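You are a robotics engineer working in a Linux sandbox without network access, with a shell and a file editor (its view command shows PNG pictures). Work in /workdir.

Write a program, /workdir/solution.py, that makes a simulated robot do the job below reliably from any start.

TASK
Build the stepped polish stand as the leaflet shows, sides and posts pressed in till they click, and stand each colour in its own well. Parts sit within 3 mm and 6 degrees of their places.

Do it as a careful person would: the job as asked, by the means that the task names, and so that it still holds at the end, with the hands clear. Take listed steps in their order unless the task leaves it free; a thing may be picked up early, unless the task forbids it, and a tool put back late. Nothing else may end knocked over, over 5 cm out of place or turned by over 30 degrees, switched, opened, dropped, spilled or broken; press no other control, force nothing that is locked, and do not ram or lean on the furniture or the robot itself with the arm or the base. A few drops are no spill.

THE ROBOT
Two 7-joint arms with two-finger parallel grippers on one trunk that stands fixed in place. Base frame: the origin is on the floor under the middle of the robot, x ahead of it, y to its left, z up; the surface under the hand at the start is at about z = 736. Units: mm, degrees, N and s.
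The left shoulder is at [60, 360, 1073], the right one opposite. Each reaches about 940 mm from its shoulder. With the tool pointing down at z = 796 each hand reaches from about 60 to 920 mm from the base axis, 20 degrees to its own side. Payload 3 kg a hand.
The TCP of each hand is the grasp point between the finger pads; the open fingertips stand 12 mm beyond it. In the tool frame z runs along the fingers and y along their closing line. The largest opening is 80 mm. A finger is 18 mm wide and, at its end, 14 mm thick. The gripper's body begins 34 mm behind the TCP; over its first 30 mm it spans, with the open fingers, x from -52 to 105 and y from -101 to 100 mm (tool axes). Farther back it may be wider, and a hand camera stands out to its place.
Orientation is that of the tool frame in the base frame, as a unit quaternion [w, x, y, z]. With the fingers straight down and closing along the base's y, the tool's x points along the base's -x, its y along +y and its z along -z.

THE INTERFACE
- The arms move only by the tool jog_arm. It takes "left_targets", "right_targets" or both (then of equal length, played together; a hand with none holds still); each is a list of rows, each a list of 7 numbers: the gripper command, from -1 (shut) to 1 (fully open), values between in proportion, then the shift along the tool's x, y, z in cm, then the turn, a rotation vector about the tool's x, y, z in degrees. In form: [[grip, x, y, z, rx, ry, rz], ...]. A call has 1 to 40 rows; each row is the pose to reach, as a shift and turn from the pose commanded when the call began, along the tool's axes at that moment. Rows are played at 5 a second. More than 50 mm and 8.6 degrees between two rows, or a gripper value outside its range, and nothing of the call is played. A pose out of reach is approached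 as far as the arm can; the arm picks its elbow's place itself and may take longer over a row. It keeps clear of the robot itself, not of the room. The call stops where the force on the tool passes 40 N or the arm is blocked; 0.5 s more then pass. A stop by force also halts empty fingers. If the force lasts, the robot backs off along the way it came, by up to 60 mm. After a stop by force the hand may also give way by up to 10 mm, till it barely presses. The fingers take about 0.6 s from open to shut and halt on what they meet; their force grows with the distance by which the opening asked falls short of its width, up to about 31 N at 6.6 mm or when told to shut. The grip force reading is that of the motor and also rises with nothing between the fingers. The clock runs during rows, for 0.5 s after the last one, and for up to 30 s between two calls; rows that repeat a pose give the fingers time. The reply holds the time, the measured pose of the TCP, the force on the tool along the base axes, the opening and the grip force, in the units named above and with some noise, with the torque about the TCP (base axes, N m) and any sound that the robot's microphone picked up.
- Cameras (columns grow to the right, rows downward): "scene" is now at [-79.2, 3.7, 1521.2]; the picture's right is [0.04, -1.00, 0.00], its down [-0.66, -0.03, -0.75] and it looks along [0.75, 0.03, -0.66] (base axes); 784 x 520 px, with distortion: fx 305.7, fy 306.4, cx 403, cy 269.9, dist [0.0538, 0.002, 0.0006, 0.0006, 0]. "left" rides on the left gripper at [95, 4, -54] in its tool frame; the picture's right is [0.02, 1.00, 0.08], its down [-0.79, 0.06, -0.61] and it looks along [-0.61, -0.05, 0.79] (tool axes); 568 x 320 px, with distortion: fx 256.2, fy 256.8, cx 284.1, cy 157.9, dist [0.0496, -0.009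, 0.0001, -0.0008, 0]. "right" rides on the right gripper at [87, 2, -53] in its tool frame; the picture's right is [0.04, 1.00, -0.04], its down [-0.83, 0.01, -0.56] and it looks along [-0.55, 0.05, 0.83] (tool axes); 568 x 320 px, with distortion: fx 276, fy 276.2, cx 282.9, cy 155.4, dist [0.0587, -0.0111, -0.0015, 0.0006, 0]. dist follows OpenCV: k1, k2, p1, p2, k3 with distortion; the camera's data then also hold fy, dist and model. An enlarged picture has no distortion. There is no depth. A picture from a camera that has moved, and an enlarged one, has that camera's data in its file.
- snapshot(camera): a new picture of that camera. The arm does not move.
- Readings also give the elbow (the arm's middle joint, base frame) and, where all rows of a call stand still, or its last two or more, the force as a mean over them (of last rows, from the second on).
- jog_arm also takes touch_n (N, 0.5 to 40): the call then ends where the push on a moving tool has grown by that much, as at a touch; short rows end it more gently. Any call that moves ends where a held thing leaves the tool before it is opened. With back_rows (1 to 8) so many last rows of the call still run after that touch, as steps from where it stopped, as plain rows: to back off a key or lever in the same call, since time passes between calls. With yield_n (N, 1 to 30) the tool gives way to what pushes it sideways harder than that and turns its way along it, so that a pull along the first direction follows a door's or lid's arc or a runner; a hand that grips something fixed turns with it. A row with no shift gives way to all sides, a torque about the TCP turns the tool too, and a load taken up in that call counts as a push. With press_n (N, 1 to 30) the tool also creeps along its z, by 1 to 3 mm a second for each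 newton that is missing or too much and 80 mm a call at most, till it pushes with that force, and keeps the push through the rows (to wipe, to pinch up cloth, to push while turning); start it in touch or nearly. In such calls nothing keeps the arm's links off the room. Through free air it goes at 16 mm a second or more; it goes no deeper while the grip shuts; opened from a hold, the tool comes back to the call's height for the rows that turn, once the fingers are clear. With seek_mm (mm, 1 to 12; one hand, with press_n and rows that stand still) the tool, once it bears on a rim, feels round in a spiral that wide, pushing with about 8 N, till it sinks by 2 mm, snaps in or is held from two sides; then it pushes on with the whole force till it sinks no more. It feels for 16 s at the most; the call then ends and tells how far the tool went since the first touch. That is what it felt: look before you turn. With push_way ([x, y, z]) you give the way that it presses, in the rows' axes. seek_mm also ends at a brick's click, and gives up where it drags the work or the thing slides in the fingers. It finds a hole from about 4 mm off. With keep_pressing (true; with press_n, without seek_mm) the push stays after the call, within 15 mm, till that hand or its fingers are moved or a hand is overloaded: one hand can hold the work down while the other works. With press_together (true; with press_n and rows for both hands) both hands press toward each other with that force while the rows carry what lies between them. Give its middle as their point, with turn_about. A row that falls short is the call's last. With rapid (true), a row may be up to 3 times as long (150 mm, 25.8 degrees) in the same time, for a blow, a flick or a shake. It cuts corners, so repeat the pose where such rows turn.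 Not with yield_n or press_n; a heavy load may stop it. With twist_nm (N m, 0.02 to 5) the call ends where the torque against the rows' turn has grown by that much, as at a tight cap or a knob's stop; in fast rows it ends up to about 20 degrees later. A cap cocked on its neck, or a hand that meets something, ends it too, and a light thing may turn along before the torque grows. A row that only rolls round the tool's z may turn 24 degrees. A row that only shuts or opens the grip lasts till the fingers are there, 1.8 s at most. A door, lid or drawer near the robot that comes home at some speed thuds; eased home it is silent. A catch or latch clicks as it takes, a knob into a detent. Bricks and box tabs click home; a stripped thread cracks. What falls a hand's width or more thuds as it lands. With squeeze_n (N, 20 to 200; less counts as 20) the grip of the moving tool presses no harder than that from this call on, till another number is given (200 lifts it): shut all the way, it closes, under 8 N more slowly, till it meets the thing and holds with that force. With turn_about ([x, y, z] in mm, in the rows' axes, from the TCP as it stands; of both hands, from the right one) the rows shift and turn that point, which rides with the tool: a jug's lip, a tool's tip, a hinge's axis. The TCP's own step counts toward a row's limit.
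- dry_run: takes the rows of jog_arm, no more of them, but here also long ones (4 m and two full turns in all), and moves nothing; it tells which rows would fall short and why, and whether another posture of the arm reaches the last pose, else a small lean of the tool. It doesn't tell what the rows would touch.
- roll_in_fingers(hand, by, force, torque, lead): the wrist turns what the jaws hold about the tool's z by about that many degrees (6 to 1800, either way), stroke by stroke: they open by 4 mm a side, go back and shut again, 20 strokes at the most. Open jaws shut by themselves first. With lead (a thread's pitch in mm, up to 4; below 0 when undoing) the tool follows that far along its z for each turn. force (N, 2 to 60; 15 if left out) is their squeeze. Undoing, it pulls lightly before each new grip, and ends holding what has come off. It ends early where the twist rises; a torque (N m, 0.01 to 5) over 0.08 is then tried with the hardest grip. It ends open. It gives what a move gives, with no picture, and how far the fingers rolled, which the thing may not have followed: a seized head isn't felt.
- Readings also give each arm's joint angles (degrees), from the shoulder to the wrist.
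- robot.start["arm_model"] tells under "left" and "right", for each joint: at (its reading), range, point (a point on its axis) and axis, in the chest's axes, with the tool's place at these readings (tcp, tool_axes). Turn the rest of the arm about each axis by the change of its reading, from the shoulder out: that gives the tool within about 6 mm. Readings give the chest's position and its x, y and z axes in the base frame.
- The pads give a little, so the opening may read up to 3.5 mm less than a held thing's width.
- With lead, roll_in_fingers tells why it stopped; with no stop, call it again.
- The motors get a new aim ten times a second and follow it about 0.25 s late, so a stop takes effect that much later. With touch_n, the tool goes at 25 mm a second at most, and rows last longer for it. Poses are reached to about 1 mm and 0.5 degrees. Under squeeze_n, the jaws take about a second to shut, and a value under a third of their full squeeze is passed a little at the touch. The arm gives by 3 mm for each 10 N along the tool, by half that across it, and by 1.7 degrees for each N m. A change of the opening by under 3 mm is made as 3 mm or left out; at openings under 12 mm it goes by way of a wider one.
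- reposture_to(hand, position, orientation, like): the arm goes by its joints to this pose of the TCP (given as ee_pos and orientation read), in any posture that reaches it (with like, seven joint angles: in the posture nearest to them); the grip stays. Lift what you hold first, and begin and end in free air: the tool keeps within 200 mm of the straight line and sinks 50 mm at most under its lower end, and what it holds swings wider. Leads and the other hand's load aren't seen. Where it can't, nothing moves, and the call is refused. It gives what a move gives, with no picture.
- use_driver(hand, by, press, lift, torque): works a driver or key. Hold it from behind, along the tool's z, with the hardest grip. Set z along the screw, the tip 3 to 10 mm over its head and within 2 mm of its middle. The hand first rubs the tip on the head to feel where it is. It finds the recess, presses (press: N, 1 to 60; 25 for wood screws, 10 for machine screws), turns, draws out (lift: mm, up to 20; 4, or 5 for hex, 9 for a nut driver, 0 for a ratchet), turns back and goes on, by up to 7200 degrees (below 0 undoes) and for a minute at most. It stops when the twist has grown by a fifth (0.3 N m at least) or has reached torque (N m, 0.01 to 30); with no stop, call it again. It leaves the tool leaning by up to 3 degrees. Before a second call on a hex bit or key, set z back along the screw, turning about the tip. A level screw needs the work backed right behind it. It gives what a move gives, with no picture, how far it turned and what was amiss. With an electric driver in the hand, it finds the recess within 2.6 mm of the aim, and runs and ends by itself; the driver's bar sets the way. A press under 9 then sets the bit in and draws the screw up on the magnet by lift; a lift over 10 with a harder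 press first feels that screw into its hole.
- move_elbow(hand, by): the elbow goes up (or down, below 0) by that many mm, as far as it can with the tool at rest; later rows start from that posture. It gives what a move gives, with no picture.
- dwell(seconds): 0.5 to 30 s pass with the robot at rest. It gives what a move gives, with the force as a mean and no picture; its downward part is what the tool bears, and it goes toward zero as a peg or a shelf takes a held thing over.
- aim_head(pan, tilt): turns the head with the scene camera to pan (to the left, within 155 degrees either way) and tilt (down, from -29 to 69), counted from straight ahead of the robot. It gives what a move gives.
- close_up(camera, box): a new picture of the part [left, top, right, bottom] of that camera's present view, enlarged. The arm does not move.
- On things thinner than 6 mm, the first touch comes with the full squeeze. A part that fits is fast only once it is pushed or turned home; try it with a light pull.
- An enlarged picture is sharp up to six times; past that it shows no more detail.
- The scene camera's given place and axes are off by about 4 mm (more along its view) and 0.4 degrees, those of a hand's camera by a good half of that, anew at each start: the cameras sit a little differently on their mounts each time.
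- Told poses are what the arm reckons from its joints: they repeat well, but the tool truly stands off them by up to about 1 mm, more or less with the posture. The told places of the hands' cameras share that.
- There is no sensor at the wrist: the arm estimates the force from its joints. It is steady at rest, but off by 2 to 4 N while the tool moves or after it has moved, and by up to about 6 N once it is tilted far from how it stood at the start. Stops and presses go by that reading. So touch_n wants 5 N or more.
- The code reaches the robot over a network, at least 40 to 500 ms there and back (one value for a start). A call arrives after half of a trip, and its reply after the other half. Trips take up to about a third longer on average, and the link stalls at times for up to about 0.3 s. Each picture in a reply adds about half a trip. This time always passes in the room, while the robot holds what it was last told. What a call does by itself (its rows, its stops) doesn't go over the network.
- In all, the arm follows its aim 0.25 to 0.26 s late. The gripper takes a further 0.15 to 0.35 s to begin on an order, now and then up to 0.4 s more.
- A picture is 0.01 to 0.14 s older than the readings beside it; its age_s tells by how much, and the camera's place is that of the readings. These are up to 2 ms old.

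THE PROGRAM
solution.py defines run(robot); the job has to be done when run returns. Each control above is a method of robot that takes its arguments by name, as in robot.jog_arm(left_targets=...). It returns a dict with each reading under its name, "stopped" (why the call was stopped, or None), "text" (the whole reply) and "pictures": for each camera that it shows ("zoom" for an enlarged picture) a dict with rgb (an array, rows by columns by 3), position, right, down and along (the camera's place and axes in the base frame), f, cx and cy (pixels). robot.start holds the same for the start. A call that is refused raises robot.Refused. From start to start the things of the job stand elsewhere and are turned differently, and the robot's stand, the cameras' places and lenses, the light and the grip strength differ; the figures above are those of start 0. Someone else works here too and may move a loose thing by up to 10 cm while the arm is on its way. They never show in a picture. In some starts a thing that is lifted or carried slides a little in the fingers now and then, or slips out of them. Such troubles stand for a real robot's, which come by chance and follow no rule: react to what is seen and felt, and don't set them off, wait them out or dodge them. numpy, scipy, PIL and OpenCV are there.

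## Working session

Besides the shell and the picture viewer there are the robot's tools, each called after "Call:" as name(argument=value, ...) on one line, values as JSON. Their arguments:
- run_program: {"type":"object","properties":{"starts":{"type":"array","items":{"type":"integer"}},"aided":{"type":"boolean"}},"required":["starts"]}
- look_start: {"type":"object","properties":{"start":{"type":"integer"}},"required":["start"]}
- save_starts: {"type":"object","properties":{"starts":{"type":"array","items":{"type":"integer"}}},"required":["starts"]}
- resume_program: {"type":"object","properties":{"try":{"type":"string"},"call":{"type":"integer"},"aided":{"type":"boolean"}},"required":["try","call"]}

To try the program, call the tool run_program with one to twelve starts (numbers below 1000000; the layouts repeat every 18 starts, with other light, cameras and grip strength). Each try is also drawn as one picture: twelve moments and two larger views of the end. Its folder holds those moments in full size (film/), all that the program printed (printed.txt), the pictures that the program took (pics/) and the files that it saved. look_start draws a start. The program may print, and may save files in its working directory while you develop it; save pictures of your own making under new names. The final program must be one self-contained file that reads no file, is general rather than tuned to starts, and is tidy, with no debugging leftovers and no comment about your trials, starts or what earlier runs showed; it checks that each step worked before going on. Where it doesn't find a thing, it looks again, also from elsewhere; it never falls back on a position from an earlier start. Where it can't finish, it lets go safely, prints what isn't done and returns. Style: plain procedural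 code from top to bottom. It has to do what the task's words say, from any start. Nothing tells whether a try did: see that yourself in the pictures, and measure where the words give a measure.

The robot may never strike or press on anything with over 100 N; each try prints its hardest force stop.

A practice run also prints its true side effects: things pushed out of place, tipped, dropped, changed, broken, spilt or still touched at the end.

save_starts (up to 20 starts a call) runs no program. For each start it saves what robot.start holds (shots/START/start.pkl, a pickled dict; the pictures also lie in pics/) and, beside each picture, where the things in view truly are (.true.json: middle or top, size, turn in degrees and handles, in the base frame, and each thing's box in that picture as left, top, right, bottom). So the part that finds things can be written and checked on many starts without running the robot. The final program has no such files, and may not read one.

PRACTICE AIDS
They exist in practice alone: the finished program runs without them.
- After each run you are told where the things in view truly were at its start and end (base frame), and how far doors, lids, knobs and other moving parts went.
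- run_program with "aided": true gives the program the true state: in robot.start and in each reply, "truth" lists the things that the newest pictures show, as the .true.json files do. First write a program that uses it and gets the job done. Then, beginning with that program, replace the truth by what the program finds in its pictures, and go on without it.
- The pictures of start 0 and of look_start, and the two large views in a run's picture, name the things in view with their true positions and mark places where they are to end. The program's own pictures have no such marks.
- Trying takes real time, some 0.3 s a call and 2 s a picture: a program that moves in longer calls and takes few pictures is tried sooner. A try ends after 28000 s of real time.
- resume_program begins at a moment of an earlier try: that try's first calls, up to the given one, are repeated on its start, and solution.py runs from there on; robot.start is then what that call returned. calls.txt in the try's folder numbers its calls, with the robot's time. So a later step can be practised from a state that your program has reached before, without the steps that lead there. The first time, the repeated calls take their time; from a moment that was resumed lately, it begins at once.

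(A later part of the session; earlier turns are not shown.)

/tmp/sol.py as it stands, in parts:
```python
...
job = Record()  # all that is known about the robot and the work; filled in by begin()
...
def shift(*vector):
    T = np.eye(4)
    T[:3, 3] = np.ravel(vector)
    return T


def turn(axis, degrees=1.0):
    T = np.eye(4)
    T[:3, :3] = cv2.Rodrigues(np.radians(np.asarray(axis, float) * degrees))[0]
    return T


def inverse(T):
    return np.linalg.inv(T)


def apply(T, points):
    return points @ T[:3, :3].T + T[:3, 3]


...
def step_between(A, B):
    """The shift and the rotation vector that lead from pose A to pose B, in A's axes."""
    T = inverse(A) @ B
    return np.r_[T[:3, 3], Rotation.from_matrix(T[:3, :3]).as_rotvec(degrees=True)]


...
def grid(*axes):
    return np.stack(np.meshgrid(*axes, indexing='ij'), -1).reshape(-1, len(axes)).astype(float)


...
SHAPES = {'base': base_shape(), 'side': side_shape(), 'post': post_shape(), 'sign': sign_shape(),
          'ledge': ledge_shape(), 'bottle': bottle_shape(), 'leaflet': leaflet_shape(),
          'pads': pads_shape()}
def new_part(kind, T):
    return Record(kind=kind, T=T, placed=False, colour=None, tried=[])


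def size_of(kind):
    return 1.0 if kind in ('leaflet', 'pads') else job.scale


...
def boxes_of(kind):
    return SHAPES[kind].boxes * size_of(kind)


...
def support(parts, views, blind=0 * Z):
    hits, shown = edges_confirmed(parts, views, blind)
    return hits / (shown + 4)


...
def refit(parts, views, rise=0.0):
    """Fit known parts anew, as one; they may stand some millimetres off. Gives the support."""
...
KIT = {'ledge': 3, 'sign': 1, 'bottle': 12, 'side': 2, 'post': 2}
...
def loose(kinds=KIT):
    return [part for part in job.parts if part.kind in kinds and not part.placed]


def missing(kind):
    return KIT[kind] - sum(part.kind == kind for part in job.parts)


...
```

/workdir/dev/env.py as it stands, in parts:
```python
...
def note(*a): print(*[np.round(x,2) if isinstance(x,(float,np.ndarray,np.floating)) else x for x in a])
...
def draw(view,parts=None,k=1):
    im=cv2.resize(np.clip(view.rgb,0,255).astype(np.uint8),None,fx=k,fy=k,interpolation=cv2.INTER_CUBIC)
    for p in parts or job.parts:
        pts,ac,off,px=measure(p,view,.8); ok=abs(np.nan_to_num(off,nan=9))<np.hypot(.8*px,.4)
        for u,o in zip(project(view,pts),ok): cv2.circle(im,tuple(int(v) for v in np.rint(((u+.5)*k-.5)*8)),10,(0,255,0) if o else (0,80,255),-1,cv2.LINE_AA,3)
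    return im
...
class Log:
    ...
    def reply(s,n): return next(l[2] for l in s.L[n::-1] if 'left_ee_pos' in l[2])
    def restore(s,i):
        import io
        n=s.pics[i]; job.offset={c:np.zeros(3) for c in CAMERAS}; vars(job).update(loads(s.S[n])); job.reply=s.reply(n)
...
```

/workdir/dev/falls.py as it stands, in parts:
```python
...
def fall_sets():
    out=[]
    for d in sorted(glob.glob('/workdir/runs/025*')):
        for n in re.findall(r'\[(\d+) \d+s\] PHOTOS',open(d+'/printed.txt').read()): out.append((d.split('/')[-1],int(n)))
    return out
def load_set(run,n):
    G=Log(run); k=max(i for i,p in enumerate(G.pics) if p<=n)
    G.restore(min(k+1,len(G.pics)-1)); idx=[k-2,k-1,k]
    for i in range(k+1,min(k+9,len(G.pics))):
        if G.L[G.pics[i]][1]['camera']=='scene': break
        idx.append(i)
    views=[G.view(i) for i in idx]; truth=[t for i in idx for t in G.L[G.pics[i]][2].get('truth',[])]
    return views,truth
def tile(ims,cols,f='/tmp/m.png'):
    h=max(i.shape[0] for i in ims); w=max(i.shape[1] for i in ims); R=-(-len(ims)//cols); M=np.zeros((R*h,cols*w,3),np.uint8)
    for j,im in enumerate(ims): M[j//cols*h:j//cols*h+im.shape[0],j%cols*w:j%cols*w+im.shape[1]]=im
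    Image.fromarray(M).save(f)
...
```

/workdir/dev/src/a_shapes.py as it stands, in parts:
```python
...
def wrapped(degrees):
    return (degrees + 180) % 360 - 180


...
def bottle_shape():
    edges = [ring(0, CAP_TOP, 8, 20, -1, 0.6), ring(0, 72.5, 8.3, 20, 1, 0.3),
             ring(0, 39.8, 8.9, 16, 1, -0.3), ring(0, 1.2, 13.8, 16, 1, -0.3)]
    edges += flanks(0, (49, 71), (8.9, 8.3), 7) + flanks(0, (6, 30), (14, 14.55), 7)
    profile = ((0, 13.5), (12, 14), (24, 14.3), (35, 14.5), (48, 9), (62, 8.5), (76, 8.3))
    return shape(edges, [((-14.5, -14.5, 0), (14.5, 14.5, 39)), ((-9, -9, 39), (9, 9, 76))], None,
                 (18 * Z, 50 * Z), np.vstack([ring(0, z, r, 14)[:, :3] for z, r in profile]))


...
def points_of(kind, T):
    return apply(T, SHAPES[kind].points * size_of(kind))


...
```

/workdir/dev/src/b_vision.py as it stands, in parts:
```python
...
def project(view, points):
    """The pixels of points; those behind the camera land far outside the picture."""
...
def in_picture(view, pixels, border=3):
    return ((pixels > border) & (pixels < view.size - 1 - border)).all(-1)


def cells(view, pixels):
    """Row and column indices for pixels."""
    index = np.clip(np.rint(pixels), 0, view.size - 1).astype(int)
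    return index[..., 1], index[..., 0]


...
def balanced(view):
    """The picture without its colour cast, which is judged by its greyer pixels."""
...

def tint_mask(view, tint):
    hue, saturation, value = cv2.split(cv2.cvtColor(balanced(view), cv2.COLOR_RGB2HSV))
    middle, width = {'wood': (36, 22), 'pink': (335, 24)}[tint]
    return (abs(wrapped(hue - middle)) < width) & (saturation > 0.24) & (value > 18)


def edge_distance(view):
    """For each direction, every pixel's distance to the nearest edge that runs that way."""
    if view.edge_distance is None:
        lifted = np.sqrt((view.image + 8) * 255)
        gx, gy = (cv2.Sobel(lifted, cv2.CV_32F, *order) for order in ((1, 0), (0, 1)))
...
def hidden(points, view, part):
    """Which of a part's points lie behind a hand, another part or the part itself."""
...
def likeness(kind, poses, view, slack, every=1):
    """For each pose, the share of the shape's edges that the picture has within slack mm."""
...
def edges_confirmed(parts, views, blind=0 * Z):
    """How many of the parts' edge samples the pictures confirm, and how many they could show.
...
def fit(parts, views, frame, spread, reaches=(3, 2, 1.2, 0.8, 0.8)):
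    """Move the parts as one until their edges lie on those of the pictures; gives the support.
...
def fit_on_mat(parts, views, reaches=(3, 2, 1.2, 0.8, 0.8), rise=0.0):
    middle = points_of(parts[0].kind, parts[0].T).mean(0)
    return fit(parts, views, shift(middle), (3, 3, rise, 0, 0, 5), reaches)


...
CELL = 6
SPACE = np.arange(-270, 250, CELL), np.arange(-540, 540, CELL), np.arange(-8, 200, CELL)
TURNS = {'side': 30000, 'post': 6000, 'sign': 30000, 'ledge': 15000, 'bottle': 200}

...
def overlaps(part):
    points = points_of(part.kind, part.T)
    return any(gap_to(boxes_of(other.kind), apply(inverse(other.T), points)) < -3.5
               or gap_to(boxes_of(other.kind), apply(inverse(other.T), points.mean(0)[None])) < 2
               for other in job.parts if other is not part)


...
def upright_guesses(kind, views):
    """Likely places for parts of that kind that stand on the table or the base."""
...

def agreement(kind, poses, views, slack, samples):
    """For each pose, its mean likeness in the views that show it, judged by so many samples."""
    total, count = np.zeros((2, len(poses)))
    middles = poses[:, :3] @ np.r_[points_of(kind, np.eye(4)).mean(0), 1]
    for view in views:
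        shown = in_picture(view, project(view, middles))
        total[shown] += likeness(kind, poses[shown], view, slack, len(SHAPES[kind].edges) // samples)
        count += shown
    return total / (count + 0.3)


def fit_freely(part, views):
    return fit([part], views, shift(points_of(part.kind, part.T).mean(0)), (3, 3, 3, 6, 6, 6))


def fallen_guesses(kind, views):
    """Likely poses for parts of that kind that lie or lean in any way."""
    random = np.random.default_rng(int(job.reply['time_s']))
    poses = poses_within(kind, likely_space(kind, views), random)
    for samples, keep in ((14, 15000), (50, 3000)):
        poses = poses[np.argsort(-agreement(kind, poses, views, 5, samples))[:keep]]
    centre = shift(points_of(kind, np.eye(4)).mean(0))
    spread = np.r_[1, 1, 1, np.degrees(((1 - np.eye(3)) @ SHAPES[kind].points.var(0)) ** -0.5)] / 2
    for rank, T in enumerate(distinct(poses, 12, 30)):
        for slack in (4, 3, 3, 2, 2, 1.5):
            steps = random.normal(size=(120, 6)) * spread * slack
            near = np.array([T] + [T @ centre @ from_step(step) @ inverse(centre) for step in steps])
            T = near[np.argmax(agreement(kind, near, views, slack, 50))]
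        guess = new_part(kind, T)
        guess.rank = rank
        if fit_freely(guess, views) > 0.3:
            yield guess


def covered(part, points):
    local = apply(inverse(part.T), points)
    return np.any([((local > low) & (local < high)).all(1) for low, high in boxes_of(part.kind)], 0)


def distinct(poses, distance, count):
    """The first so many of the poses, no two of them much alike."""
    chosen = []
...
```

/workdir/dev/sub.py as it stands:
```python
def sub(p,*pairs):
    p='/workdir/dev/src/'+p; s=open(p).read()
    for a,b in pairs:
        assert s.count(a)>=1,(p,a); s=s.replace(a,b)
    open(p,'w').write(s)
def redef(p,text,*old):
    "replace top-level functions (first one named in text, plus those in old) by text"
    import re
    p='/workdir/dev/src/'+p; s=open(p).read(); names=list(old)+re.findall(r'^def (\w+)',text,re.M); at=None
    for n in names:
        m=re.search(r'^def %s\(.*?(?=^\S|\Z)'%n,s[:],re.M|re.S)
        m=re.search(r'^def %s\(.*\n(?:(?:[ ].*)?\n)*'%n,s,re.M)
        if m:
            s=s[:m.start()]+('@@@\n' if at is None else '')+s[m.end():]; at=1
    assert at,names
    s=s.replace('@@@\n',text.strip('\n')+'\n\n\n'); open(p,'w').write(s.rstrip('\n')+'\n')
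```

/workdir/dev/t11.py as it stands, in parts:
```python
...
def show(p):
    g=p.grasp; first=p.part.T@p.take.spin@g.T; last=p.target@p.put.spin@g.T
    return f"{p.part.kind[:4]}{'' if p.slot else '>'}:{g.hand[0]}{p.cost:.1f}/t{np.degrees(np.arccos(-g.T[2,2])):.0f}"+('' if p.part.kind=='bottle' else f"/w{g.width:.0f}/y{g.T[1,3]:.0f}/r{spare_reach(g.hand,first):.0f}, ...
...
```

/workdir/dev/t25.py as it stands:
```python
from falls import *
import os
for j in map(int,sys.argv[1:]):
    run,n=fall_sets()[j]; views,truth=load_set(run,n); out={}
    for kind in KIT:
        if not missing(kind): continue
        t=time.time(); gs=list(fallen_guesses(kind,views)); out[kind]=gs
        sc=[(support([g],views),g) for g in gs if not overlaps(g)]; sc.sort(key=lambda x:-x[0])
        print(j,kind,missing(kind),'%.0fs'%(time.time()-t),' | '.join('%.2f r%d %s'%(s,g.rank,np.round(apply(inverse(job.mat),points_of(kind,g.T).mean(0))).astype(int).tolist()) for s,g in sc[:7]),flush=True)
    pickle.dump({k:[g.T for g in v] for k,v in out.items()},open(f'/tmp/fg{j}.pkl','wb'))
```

View /tmp/m.png

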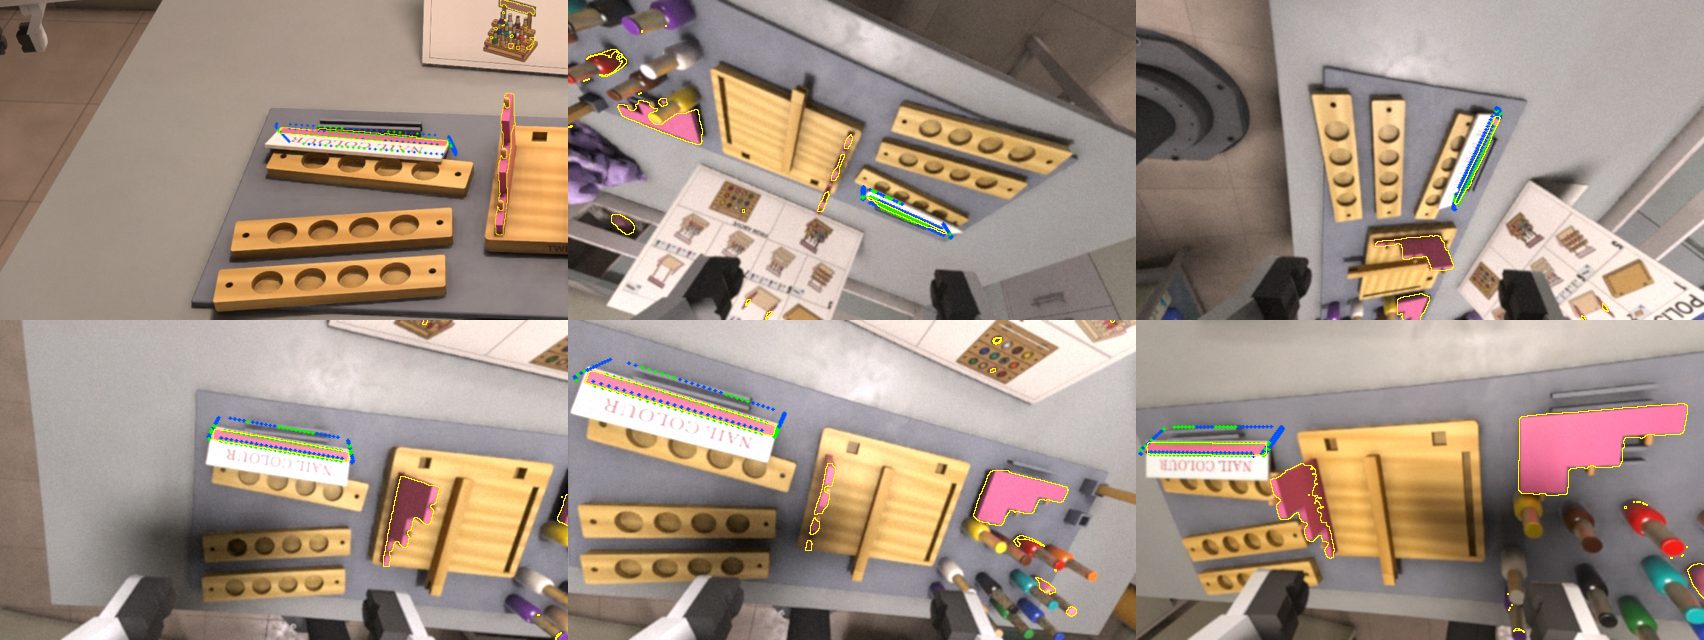

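```bash
cd /workdir/dev; cat > e2.py <<'E'
from sub import *
redef('b_vision.py','''
def tinted_points(kind, points, views):
    """Which points show a kind's tint in most of the views that can see them."""
    yes, no, against = np.zeros(len(points)), np.zeros(len(points)), []
    for view in views:
        pixels = project(view, points)
        tinted = tint_mask(view, SHAPES[kind].tint)[cells(view, pixels)]
        yes += in_picture(view, pixels) & tinted
        against.append(in_picture(view, pixels) & ~tinted)
    for view, plain in zip(views, against):
        no[plain & (yes > 2)] += ~hidden(points[plain & (yes > 2)], view, job.base)
    return (yes > 2) & (yes > 2.4 * no)


def likely_space(kind, views):
    """Maps of the space over the table: where a missing part may be, and where it may rest."""
    points, size = apply(job.mat, grid(*SPACE)), [len(axis) for axis in SPACE]
    solid = np.any([covered(part, points) for part in job.parts], 0).reshape(size)
    solid[:, :, 0] = True
    clear = CELL * distance_transform_edt(~solid)
    (leaflet,) = (part for part in job.parts if part.kind == 'leaflet')
    before = -apply(inverse(leaflet.T), points)[:, 0].reshape(size)
    if kind == 'bottle':
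        return (abs(clear - 18) < 7) & (before > 25), clear < 45
    return tinted_points(kind, points, views).reshape(size) & ~solid & (before > 5), clear < 45


def poses_within(kind, space, low, random):
    """Poses, turned any way, that have a shape's core in that space and its lowest point low."""
    margin, found = 240 // CELL, []
    space, low = np.pad(space, margin), np.flatnonzero(np.pad(space & low, margin))
    turns = Rotation.from_quat(random.normal(size=(TURNS[kind], 4))).as_matrix()
    cores = SHAPES[kind].core * size_of(kind) @ turns.transpose(0, 2, 1)
    lowest = cores[np.arange(len(turns)), cores[..., 2].argmin(1)]
    for k, steps in enumerate(np.rint((cores - lowest[:, None]) / CELL).astype(int) @ space.strides):
        left, misses = low, 0
        for step in steps:
            misses = misses + ~space.take(left + step)
            left, misses = left[misses <= len(steps) / 6], misses[misses <= len(steps) / 6]
        found.append(left * len(turns) + k)
    note('   cells', len(low), 'poses', sum(map(len, found)))
    index, k = np.divmod(random.permutation(np.concatenate(found))[:500000], len(turns))
    poses = np.tile(np.eye(4), (len(k), 1, 1))
    poses[:, :3, :3] = turns[k]
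    poses[:, :3, 3] = CELL * (np.c_[np.unravel_index(index, space.shape)] - margin) - lowest[k]
    return job.mat @ shift([axis[0] for axis in SPACE]) @ poses


def fallen_guesses(kind, views):
    """Likely poses for parts of that kind that lie or lean in any way."""
    random = np.random.default_rng(int(job.reply['time_s']))
    poses = poses_within(kind, *likely_space(kind, views), random)
    for samples, keep in ((14, 15000), (50, 3000)):
        poses = poses[np.argsort(-agreement(kind, poses, views, 5, samples))[:keep]]
    centre, extent = shift(SHAPES[kind].core.mean(0) * job.scale), SHAPES[kind].points.var(0)
    thin, _, long = np.eye(3)[np.argsort(extent)]
    spread = np.r_[1, 1, 1, np.degrees((extent.sum() - extent) ** -0.5)] / 2
    for rank, T in enumerate(distinct(poses, 12, 30)):
        changes = [turn(long, roll) @ turn(thin, flip) for roll in range(0, 360, 12) for flip in (0, 180)]
        for slack in (4, 4, 3, 3, 2, 2, 1.5):
            near = T @ centre @ np.array(changes) @ inverse(centre)
            T = near[np.argmax(agreement(kind, near, views, slack, 50))]
            changes = [np.eye(4), *map(from_step, random.normal(size=(120, 6)) * spread * slack)]
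        guess = new_part(kind, T)
        guess.rank = rank
        if fit_freely(guess, views) > 0.3:
            yield guess
''')
E
python3 e2.py; export OMP_NUM_THREADS=1 OPENBLAS_NUM_THREADS=1; (python3 t25.py 0 4 6 13 > /tmp/a.txt 2>&1 &  python3 t25.py 3 5 11 > /tmp/b.txt 2>&1; wait); cat /tmp/a.txt /tmp/b.txt | paste - - | cut -c1-200
```

```text
   cells 13815 poses 2351676	0 post 1 33s 0.81 r19 [75, -165, 21] | 0.81 r15 [75, -165, 21] | 0.81 r8 [75, -165, 21] | 0.81 r25 [75, -165, 21] | 0.81 r27 [75, -165, 21] | 0.81 r14 [75, -165, 21] | 0.8
   cells 11192 poses 1849652	4 post 1 36s 0.79 r4 [159, -136, 0] | 0.78 r26 [159, -136, -1] | 0.77 r19 [159, -136, -1] | 0.77 r5 [159, -136, 0] | 0.77 r0 [158, -136, 0] | 0.77 r23 [159, -136, 0] | 0.7
   cells 53403 poses 3156924	6 bottle 1 25s 0.50 r5 [41, -240, 7] | 0.47 r9 [103, -228, 6] | 0.45 r18 [-98, -425, 6] | 0.42 r19 [-79, -191, 82] | 0.41 r29 [-68, -178, 79] | 0.37 r10 [-79, -189, 88] | 
   cells 11251 poses 1662561	6 post 1 32s 0.82 r6 [-72, -375, 7] | 0.81 r20 [-72, -375, 7] | 0.80 r4 [-72, -376, 7] | 0.79 r28 [-72, -375, 7] | 0.62 r11 [-69, -370, 8] | 0.36 r17 [-69, 20, 31]
   cells 983 poses 5809	13 sign 1 13s 0.81 r1 [-90, 39, 23] | 0.80 r18 [-90, 39, 23] | 0.80 r12 [-90, 39, 23] | 0.80 r6 [-90, 40, 23] | 0.80 r8 [-90, 39, 23] | 0.80 r7 [-90, 39, 23] | 0.80 r16 [-90, 3
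   cells 983 poses 157	13 side 1 9s 0.73 r1 [-13, -35, 24] | 0.73 r5 [-13, -35, 24] | 0.73 r0 [-13, -35, 24] | 0.72 r3 [-13, -35, 24] | 0.72 r2 [-13, -35, 24] | 0.38 r6 [-9, -19, 36] | 0.35 r7 [-17, -
   cells 9498 poses 820157	13 post 1 31s 0.75 r8 [101, -359, 90] | 0.75 r12 [101, -359, 90] | 0.75 r0 [101, -359, 90] | 0.75 r22 [101, -359, 90] | 0.74 r13 [101, -359, 90] | 0.72 r3 [101, -359, 92] | 
   cells 1730 poses 15	3 sign 1 5s 
   cells 1730 poses 18463	3 side 1 15s 0.82 r29 [55, -212, 18] | 0.82 r2 [55, -212, 18] | 0.82 r5 [55, -212, 18] | 0.82 r0 [55, -212, 18] | 0.82 r4 [55, -212, 18] | 0.82 r7 [55, -212, 18] | 0.82 r8 [5
   cells 12526 poses 2806822	3 post 1 32s 0.74 r17 [-32, 15, 28] | 0.73 r12 [-32, 15, 28] | 0.73 r2 [-32, 15, 28] | 0.73 r6 [-32, 15, 28] | 0.43 r23 [-93, 234, 22] | 0.42 r0 [-155, -137, 157] | 0.42 r
   cells 12088 poses 502199	5 ledge 1 30s 0.87 r12 [-129, 149, 18] | 0.86 r23 [-128, 149, 18] | 0.55 r15 [-180, 176, 126] | 0.42 r7 [-187, 158, 120] | 0.41 r9 [-175, 139, 105] | 0.41 r10 [-197, 144, 1
   cells 217 poses 0	5 sign 1 2s 
   cells 12088 poses 2999873	5 post 2 31s 0.84 r15 [136, -217, 54] | 0.84 r20 [136, -217, 54] | 0.84 r7 [136, -217, 53] | 0.83 r10 [135, -217, 54] | 0.82 r1 [136, -217, 54] | 0.78 r5 [120, -220, 44] |
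   cells 11273 poses 355129	11 ledge 1 27s 0.91 r2 [-61, 4, 28] | 0.91 r1 [-61, 4, 28] | 0.82 r0 [-61, 4, 25] | 0.82 r15 [-61, 4, 25] | 0.81 r26 [-61, 4, 25] | 0.65 r22 [-57, 5, 32] | 0.61 r3 [-59, 5,
   cells 1548 poses 81864	11 sign 1 12s 0.36 r25 [-187, -12, 125] | 0.34 r10 [-195, -61, 110] | 0.34 r0 [-172, -16, 110] | 0.34 r3 [-200, -12, 100] | 0.33 r4 [-198, -12, 98] | 0.32 r29 [-222, -12, 86]
   cells 49619 poses 3155215	11 bottle 1 22s 0.48 r14 [56, -338, 192] | 0.47 r0 [90, 240, 13] | 0.45 r1 [89, 241, 5] | 0.43 r27 [77, 234, 23] | 0.42 r5 [89, 239, 18] | 0.42 r18 [38, -338, 195] | 0.41 
   cells 1548 poses 3408	11 side 2 13s 0.92 r1 [-146, -9, 34] | 0.92 r8 [-146, -9, 34] | 0.91 r11 [-146, -9, 34] | 0.91 r4 [-146, -9, 34] | 0.91 r13 [-146, -9, 34] | 0.91 r3 [-146, -9, 34] | 0.91 r24 
```

```bash
cd /workdir/dev; cat > t27.py <<'E'
from falls import *
ims=[]
for j,name in ((6,'black'),(11,'white')):
    views,truth=load_set(*fall_sets()[j]); ts=[t for t in truth if t['name'].startswith(name)]; print(ts[:1])
    c=np.array(ts[0]['centre'],float); print(apply(inverse(job.mat),c))
    for v in views:
        u=project(v,c)
        if in_picture(v,u):
            r=int(70*v.focal[0]/((c-v.T[:3,3])@v.T[:3,2])); ims.append(cv2.resize(cv2.getRectSubPix(v.rgb.astype(np.uint8),(2*r,2*r),tuple(map(float,u))),(200,200),interpolation=cv2.INTER_CUBIC))
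tile(ims,8)
E
python3 t27.py
```

```text
[{'name': 'black tester bottle', 'centre': [1209.0, -267.0, 117.0], 'size': [29.0, 29.0, 75.0], 'yaw': -93.0, 'tilt': 78, 'foot_top_z': [93.0, 141.0]}]
[ 339.49 -552.09 -627.19]
[{'name': 'white tester bottle', 'centre': [773.0, -95.0, 753.0], 'size': [28.0, 28.0, 74.0], 'yaw': 118.0, 'tilt': 90, 'foot_top_z': [736.0, 771.0]}]
[  11.   -166.88   14.27]
```

View /tmp/m.png

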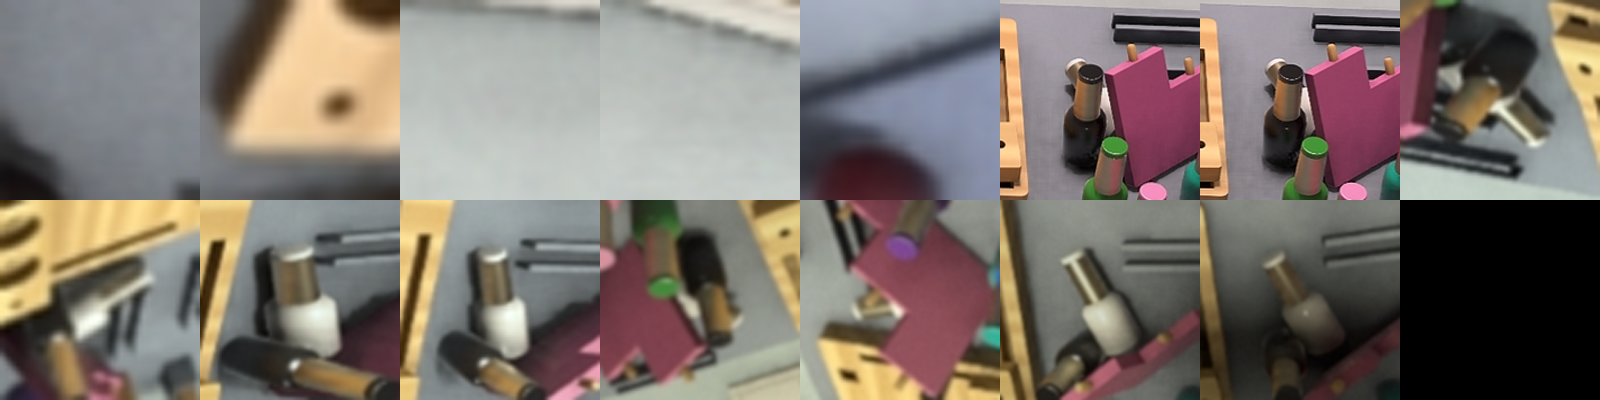

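```bash
cd /workdir/dev; cat > e2.py <<'E'
from sub import *
redef('b_vision.py','''
def tint_mask(view, tint):
    """The pixels of that tint; 'odd' ones are those that differ from their surroundings."""
    if tint == 'odd':
        around = cv2.medianBlur(np.uint8(view.rgb), 75)
        return abs(np.log((view.image + 10) / (around + 10.0))).max(-1) > 0.16
    hue, saturation, value = cv2.split(cv2.cvtColor(balanced(view), cv2.COLOR_RGB2HSV))
    middle, width = {'wood': (36, 22), 'pink': (335, 24)}[tint]
    return (abs(wrapped(hue - middle)) < width) & (saturation > 0.24) & (value > 18)
''')
redef('b_vision.py','''
def likely_space(kind, views):
    """Maps of the space over the table: where a missing part may be, and where it may rest."""
    points, size = apply(job.mat, grid(*SPACE)), [len(axis) for axis in SPACE]
    solid = np.any([covered(part, points) for part in job.parts], 0).reshape(size)
    solid[:, :, 0] = True
    tinted = tinted_points(kind, points, views).reshape(size)
    if kind == 'sign':  # its band is too slight to fill the cells
        tinted = distance_transform_edt(~tinted) < 1.5
    (leaflet,) = (part for part in job.parts if part.kind == 'leaflet')
    in_front = apply(inverse(leaflet.T), points)[:, 0].reshape(size) < (-25 if kind == 'bottle' else -5)
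    return tinted & in_front & ~solid, CELL * distance_transform_edt(~solid) < 45
''')
redef('b_vision.py','''
def agreement(kind, poses, views, slack, samples):
    """For each pose, its likeness in the views that show it best, judged by so many samples."""
    scores = np.zeros((len(views), len(poses)))
    middles = poses[:, :3] @ np.r_[points_of(kind, np.eye(4)).mean(0), 1]
    for score, view in zip(scores, views):
        shown = in_picture(view, project(view, middles))
        score[shown] = likeness(kind, poses[shown], view, slack, len(SHAPES[kind].edges) // samples)
    return np.sort(scores, 0)[-4:].mean(0)
''')
sub('a_shapes.py',("""(9, 9, 76))], None,
                 (18 * Z, 50 * Z), ""","""(9, 9, 76))], 'odd',
                 grid([0], [0], (20, 44, 50, 56, 62, 68)), """))
sub('b_vision.py',("'bottle': 200","'bottle': 300"))
E
python3 e2.py; python3 - <<'E'
s=open('/workdir/dev/falls.py').read()
s=s.replace("    return out\n","    return out+[('024_start21',146)]\n",1)
open('/workdir/dev/falls.py','w').write(s)
from env import *
G=Log('024_start21'); print([(n,G.L[n][1].get('camera')) for n in G.pics][-7:])
E
export OMP_NUM_THREADS=1 OPENBLAS_NUM_THREADS=1; (python3 t25.py 16 1 9 7  > /tmp/a.txt 2>&1 &  python3 t25.py 3 5 11 > /tmp/b.txt 2>&1; wait); cat /tmp/a.txt /tmp/b.txt | paste - - | cut -c1-180
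```

```text
[(130, 'right'), (142, 'scene'), (143, 'scene'), (144, 'scene'), (146, 'left'), (149, 'right'), (151, 'scene')]
   cells 1357 poses 11361	16 sign 1 7s 0.30 r25 [71, 163, 36] | 0.30 r13 [74, 182, 46]
   cells 11735 poses 816685	16 bottle 3 12s 0.75 r0 [-79, -133, 37] | 0.74 r20 [-133, -128, 14] | 0.58 r3 [10, -223, 17] | 0.57 r6 [10, -223, 17] | 0.48 r19 [-80, -128, 38] | 0.48 
   cells 15002 poses 612894	1 ledge 1 34s 0.97 r9 [-131, 241, 8] | 0.97 r22 [-131, 241, 8] | 0.86 r13 [-131, 241, 5] | 0.47 r28 [-188, 191, 108] | 0.46 r3 [-195, 201, 113] | 0.45 r
   cells 15002 poses 3673342	1 post 2 34s 0.80 r20 [68, -57, 113] | 0.77 r18 [75, -165, 21] | 0.77 r4 [75, -165, 21] | 0.77 r10 [75, -165, 21] | 0.77 r5 [75, -165, 21] | 0.77 r6 [6
   cells 2835 poses 551727	9 sign 1 31s 0.37 r27 [-10, 34, 77]
   cells 655 poses 33	9 side 1 6s 0.80 r1 [-33, -51, 53] | 0.80 r0 [-33, -51, 53] | 0.78 r2 [-32, -51, 53] | 0.58 r7 [-36, -49, 53] | 0.31 r3 [-47, -70, 74]
   cells 10322 poses 1159615	9 post 1 30s 0.62 r18 [68, -45, 109] | 0.42 r29 [-61, 213, 65] | 0.40 r27 [-98, 175, 79] | 0.40 r21 [-90, 213, 71] | 0.40 r20 [-69, 198, 70] | 0.39 r26
   cells 13843 poses 317028	7 ledge 1 27s 0.96 r23 [-15, 256, 15] | 0.45 r11 [-42, 256, 40] | 0.44 r9 [-45, 249, 42] | 0.43 r19 [-77, 235, 57] | 0.42 r21 [-69, 241, 46] | 0.41 r13 
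   cells 39135 poses 5242509	7 bottle 1 30s 0.47 r13 [-125, -201, 62] | 0.46 r3 [176, 86, 65] | 0.45 r5 [82, 245, 40] | 0.43 r15 [171, 84, 67] | 0.42 r24 [173, 84, 66] | 0.41 r25 [
   cells 13843 poses 3416349	7 post 2 34s 0.81 r4 [-115, -11, 7] | 0.81 r28 [-115, -11, 7] | 0.50 r23 [-120, -11, 5] | 0.48 r14 [-42, 278, 24] | 0.46 r16 [-103, -10, 2] | 0.46 r0 [
   cells 4115 poses 91350	3 sign 1 18s 0.77 r9 [56, 269, 12] | 0.77 r7 [56, 269, 12] | 0.77 r4 [56, 269, 12] | 0.77 r1 [56, 269, 12] | 0.77 r2 [56, 269, 12] | 0.77 r3 [56, 269, 12]
   cells 1730 poses 18463	3 side 1 17s 0.82 r4 [55, -212, 18] | 0.82 r0 [55, -212, 18] | 0.82 r12 [55, -212, 18] | 0.82 r6 [55, -212, 18] | 0.82 r17 [55, -212, 18] | 0.82 r2 [55, -
   cells 12526 poses 2806822	3 post 1 35s 0.74 r17 [-32, 15, 28] | 0.73 r26 [-32, 15, 28] | 0.73 r0 [-32, 15, 28] | 0.37 r18 [-34, 222, 55] | 0.36 r28 [-37, 221, 60] | 0.36 r25 [-5
   cells 12088 poses 502199	5 ledge 1 32s 0.86 r8 [-128, 149, 18] | 0.86 r3 [-128, 149, 18] | 0.50 r2 [-146, 149, 79] | 0.45 r16 [-183, 141, 110] | 0.44 r11 [-140, 149, 40] | 0.41 
   cells 2099 poses 11861	5 sign 1 12s 0.35 r7 [-50, -98, 89] | 0.35 r5 [-87, -96, 112] | 0.33 r0 [-57, -98, 95] | 0.31 r15 [-63, -88, 99]
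   cells 12088 poses 2999873	5 post 2 32s 0.84 r21 [135, -217, 53] | 0.83 r3 [136, -217, 54] | 0.83 r0 [136, -217, 54] | 0.79 r12 [122, -219, 45] | 0.76 r2 [158, -136, -1] | 0.75 r
   cells 11273 poses 355129	11 ledge 1 27s 0.91 r2 [-61, 4, 28] | 0.91 r16 [-61, 4, 28] | 0.91 r1 [-61, 4, 28] | 0.81 r0 [-61, 4, 25] | 0.64 r5 [-58, 5, 31] | 0.61 r22 [-58, 4, 31]
   cells 4182 poses 1445849	11 sign 1 26s 0.37 r0 [-174, 55, 114] | 0.37 r1 [-204, -55, 72] | 0.35 r19 [-171, -41, 98] | 0.35 r29 [-192, -52, 112] | 0.34 r7 [-173, -33, 105] | 0.33
   cells 40090 poses 5344118	11 bottle 1 27s 0.57 r6 [177, 146, 137] | 0.46 r13 [204, -124, 137] | 0.44 r10 [-69, -144, 70] | 0.44 r15 [-152, -252, 99] | 0.43 r18 [-51, -148, 53] |
   cells 1548 poses 3408	11 side 2 14s 0.92 r6 [-146, -9, 34] | 0.91 r0 [-146, -9, 34] | 0.91 r5 [-146, -9, 34] | 0.91 r13 [-146, -9, 34] | 0.91 r3 [-146, -9, 34] | 0.91 r14 [-146,
```

```bash
cd /workdir/dev; cat > e2.py <<'E'
from sub import *
redef('b_vision.py','''
def fit_freely(part, views):
    return fit([part], views, shift(points_of(part.kind, part.T).mean(0)), (3, 3, 3, 6, 6, 6))


def turn_aright(part, views):
    """Of a part's poses that have much the same outline, take the one that its details show."""
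    centre, found, results = shift(boxes_of(part.kind).mean((0, 1))), part.T, []
    for roll, flip in itertools.product((0, 90), (0, 180)):
        part.T = found @ centre @ turn(Z, roll) @ turn(X, flip) @ inverse(centre)
        fit_freely(part, views)
        hits, shown = edges_confirmed([part], views)
        results.append((hits - 0.5 * shown, part.T))
    note('   aright', part.kind, np.array([r[0] for r in results]))
    part.T = max(results, key=lambda result: result[0])[1]


def find(kind, views, fallen):
    """Add missing parts of that kind to the known ones, the clearest first."""
    guesses = [*upright_guesses(kind, views), *(fallen_guesses(kind, views) if fallen else ())]
    while missing(kind):
        guesses = [guess for guess in guesses if not overlaps(guess)]
        scores = [fit_on_mat([guess], views, (0.8,)) for guess in guesses]
        note('   best', kind, max(scores, default=0)) if fallen or missing(kind) == 1 or max(scores, default=0) < 0.66 else 0
        if max(scores, default=0) < (0.6 if fallen else 0.66):
            break
        job.parts.append(guesses.pop(int(np.argmax(scores))))
        if fallen:
            turn_aright(job.parts[-1], views)
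''')
sub('b_vision.py',("""    for view in views:
        shown = spots[in_picture""","""    for view in views[:5]:
        shown = spots[in_picture"""))
E
python3 e2.py; cat > t28.py <<'E'
from env import *
import env
env.note=lambda *a:None
for run in sys.argv[1:]:
    G=Log(run); G.restore(10); views=[G.view(i) for i in range(7,12)]; job.parts=[p for p in job.parts if p.kind not in KIT]; out=''; t=time.time()
    for kind in KIT:
        gs=list(upright_guesses(kind,views)); sc=[]
        for k in range(KIT[kind]+1):
            gs=[g for g in gs if not overlaps(g)]; s=[fit_on_mat([g],views,(.8,)) for g in gs]; sc.append(max(s,default=0))
            if k<KIT[kind] and s: job.parts.append(gs.pop(int(np.argmax(s))))
        out+=' %s %.2f/%.2f'%(kind,min(sc[:-1]),sc[-1])
    print(run,out,'%.0fs'%(time.time()-t),flush=True)
E
export OMP_NUM_THREADS=1 OPENBLAS_NUM_THREADS=1; R=($(cd ../runs; ls -d 02[0-5]*)); echo ${#R[@]}; (python3 t28.py ${R[@]:0:13} > /tmp/a.txt 2>&1 &  python3 t28.py ${R[@]:13} > /tmp/b.txt 2>&1; wait); cat /tmp/a.txt /tmp/b.txt | cut -c1-180
```

```text
22
Still running in the background as job /tmp/bash_jobs.1000/99ee86eaf38a (pid 7791).
```

```bash
cd /workdir/dev; sleep 200; cat /tmp/a.txt /tmp/b.txt | cut -c1-180; grep -B4 -A1 'does not stand' ../runs/025_start53/printed.txt | cut -c1-150
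```

```text
020_start1  ledge 0.93/0.39 sign 0.78/0.51 bottle 0.76/0.42 side 0.82/0.41 post 0.69/0.48 54s
020_start2  ledge 0.93/0.32 sign 0.79/0.52 bottle 0.48/0.42 side 0.75/0.42 post 0.74/0.49 47s
020_start7  ledge 0.92/0.38 sign 0.81/0.44 bottle 0.76/0.44 side 0.75/0.51 post 0.71/0.40 46s
021_start4  ledge 0.94/0.40 sign 0.76/0.41 bottle 0.78/0.50 side 0.80/0.51 post 0.71/0.58 44s
021_start6  ledge 0.93/0.00 sign 0.73/0.53 bottle 0.60/0.46 side 0.81/0.48 post 0.71/0.49 45s
021_start8  ledge 0.93/0.37 sign 0.73/0.57 bottle 0.71/0.49 side 0.82/0.52 post 0.69/0.63 50s
022_start28  ledge 0.94/0.34 sign 0.76/0.54 bottle 0.81/0.52 side 0.82/0.45 post 0.65/0.45 46s
022_start78  ledge 0.90/0.40 sign 0.69/0.54 bottle 0.49/0.44 side 0.81/0.50 post 0.72/0.47 45s
023_start25  ledge 0.85/0.34 sign 0.80/0.46 bottle 0.72/0.53 side 0.75/0.48 post 0.75/0.35 48s
023_start30  ledge 0.94/0.37 sign 0.83/0.43 bottle 0.53/0.50 side 0.84/0.51 post 0.69/0.54 58s
024_start21  ledge 0.95/0.00 sign 0.80/0.51 bottle 0.78/0.51 side 0.82/0.38 post 0.74/0.67 48s
024_start22  ledge 0.93/0.35 sign 0.82/0.45 bottle 0.75/0.50 side 0.79/0.54 post 0.67/0.41 48s
024_start26  ledge 0.95/0.35 sign 0.80/0.52 bottle 0.54/0.45 side 0.80/0.53 post 0.73/0.61 62s
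024_start32  ledge 0.90/0.40 sign 0.85/0.37 bottle 0.72/0.48 side 0.80/0.46 post 0.73/0.50 56s
025_start39  ledge 0.95/0.35 sign 0.81/0.47 bottle 0.71/0.48 side 0.78/0.42 post 0.67/0.48 52s
025_start41  ledge 0.93/0.38 sign 0.82/0.35 bottle 0.76/0.41 side 0.78/0.47 post 0.67/0.42 47s
025_start45  ledge 0.95/0.37 sign 0.81/0.52 bottle 0.71/0.45 side 0.82/0.51 post 0.78/0.60 46s
025_start47  ledge 0.95/0.33 sign 0.86/0.56 bottle 0.74/0.48 side 0.77/0.40 post 0.75/0.47 46s
025_start49  ledge 0.92/0.34 sign 0.85/0.41 bottle 0.64/0.40 side 0.75/0.00 post 0.69/0.44 44s
025_start51  ledge 0.94/0.36 sign 0.83/0.41 bottle 0.75/0.52 side 0.76/0.44 post 0.69/0.45 49s
025_start52  ledge 0.91/0.34 sign 0.79/0.60 bottle 0.72/0.45 side 0.86/0.49 post 0.63/0.49 45s
025_start53  ledge 0.92/0.39 sign 0.75/0.59 bottle 0.73/0.45 side 0.77/0.47 post 0.72/0.64 54s
[108 230s] gap 15.7 15.69 slack [-0.29 -0.   -0.86 -0.    0.05  0.  ] [1.1, -1.6, -1.7]
[110 238s] DROP post [ 71.9  -46.3   95.57] 20 24
[116 248s] PHOTOS {'post': 1}
[136 291s] pick look 0.55 [-0.07  8.16  0.03  0.    0.    7.07]
[136 291s] SETBACK the post does not stand as expected
[141 300s] pick look 0.94 [ 0.21 -0.57  0.21  0.    0.    0.08]
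```

```bash
cd /workdir/dev; cat > t29.py <<'E'
from falls import *
ims=[]
for run in ['024_start21','021_start8','025_start53','025_start52']:
    G=Log(run); G.restore(12); views=[G.view(i) for i in range(7,12)]
    for kind in ('post','sign'):
        gs=list(upright_guesses(kind,views)); gs.sort(key=lambda g:-support([g],views))
        f=lambda g:'%.2f/%.2f %s'%(support([g],views),np.mean([likeness(kind,g.T[None],v,0.5)[0] for v in views if in_picture(v,project(v,points_of(kind,g.T))).all()] or [0]),np.round(apply(inverse(job.mat),g.T[:3,3])).astype(int).tolist())
        print(run,kind,'true',[f(g) for g in loose([kind])],'false',[f(g) for g in gs[:3]])
G=Log('025_start53'); i=G.pics.index(136); G.restore(i); v=G.view(i); ims.append(draw(v,loose(['post']),1.5))
for p in loose(['post']): print(support([p],[v])); k=p.T; print(fit_on_mat([p],[v]),step_between(k,p.T)); p.T=k; print(refit([p],[v],.3),step_between(k,p.T))
ims.append(draw(v,loose(['post']),1.5)); tile(ims,2)
E
python3 t29.py
```

```text
024_start21 post true ['0.78/0.69 [101, -364, 0]', '0.74/0.68 [41, -364, 0]'] false ['0.43/0.39 [117, -370, 0]', '0.42/0.37 [114, -355, 0]', '0.40/0.23 [140, -140, 0]']
024_start21 sign true ['0.81/0.71 [95, 270, 0]'] false ['0.57/0.51 [89, 268, 0]', '0.46/0.46 [88, 268, 0]', '0.37/0.26 [118, -170, 0]']
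021_start8 post true ['0.74/0.68 [109, -315, 0]', '0.70/0.54 [38, -340, 0]'] false ['0.64/0.33 [87, -306, 0]', '0.61/0.38 [82, -303, 0]', '0.61/0.34 [84, -304, 0]']
021_start8 sign true ['0.73/0.68 [88, 252, 0]'] false ['0.65/0.60 [84, 251, 0]', '0.59/0.56 [84, 255, 0]', '0.56/0.58 [84, 255, 0]']
025_start53 post true ['0.75/0.66 [40, -358, 0]', '0.66/0.44 [59, -366, 0]'] false ['0.72/0.42 [73, -358, 0]', '0.69/0.34 [68, -356, 0]', '0.59/0.36 [74, -358, 0]']
025_start53 sign true ['0.75/0.79 [93, 265, 0]'] false ['0.36/0.37 [85, 266, 0]', '0.35/0.21 [92, -172, 0]', '0.33/0.35 [85, 267, 0]']
025_start52 post true ['0.70/0.67 [100, -359, 0]', '0.63/0.63 [42, -359, 0]'] false ['0.49/0.47 [55, -344, 0]', '0.48/0.25 [180, -75, 0]', '0.43/0.40 [88, -359, 0]']
025_start52 sign true ['0.81/0.73 [93, 266, 0]'] false ['0.40/0.28 [66, -264, 0]', '0.40/0.29 [67, -259, 0]', '0.37/0.37 [85, 265, 0]']
0.33981241859750444
0.5145730910190781 [0.63 2.5  0.   0.   0.   7.89]
0.5494522149899274 [-0.07  8.16  0.03  0.    0.    7.07]
```

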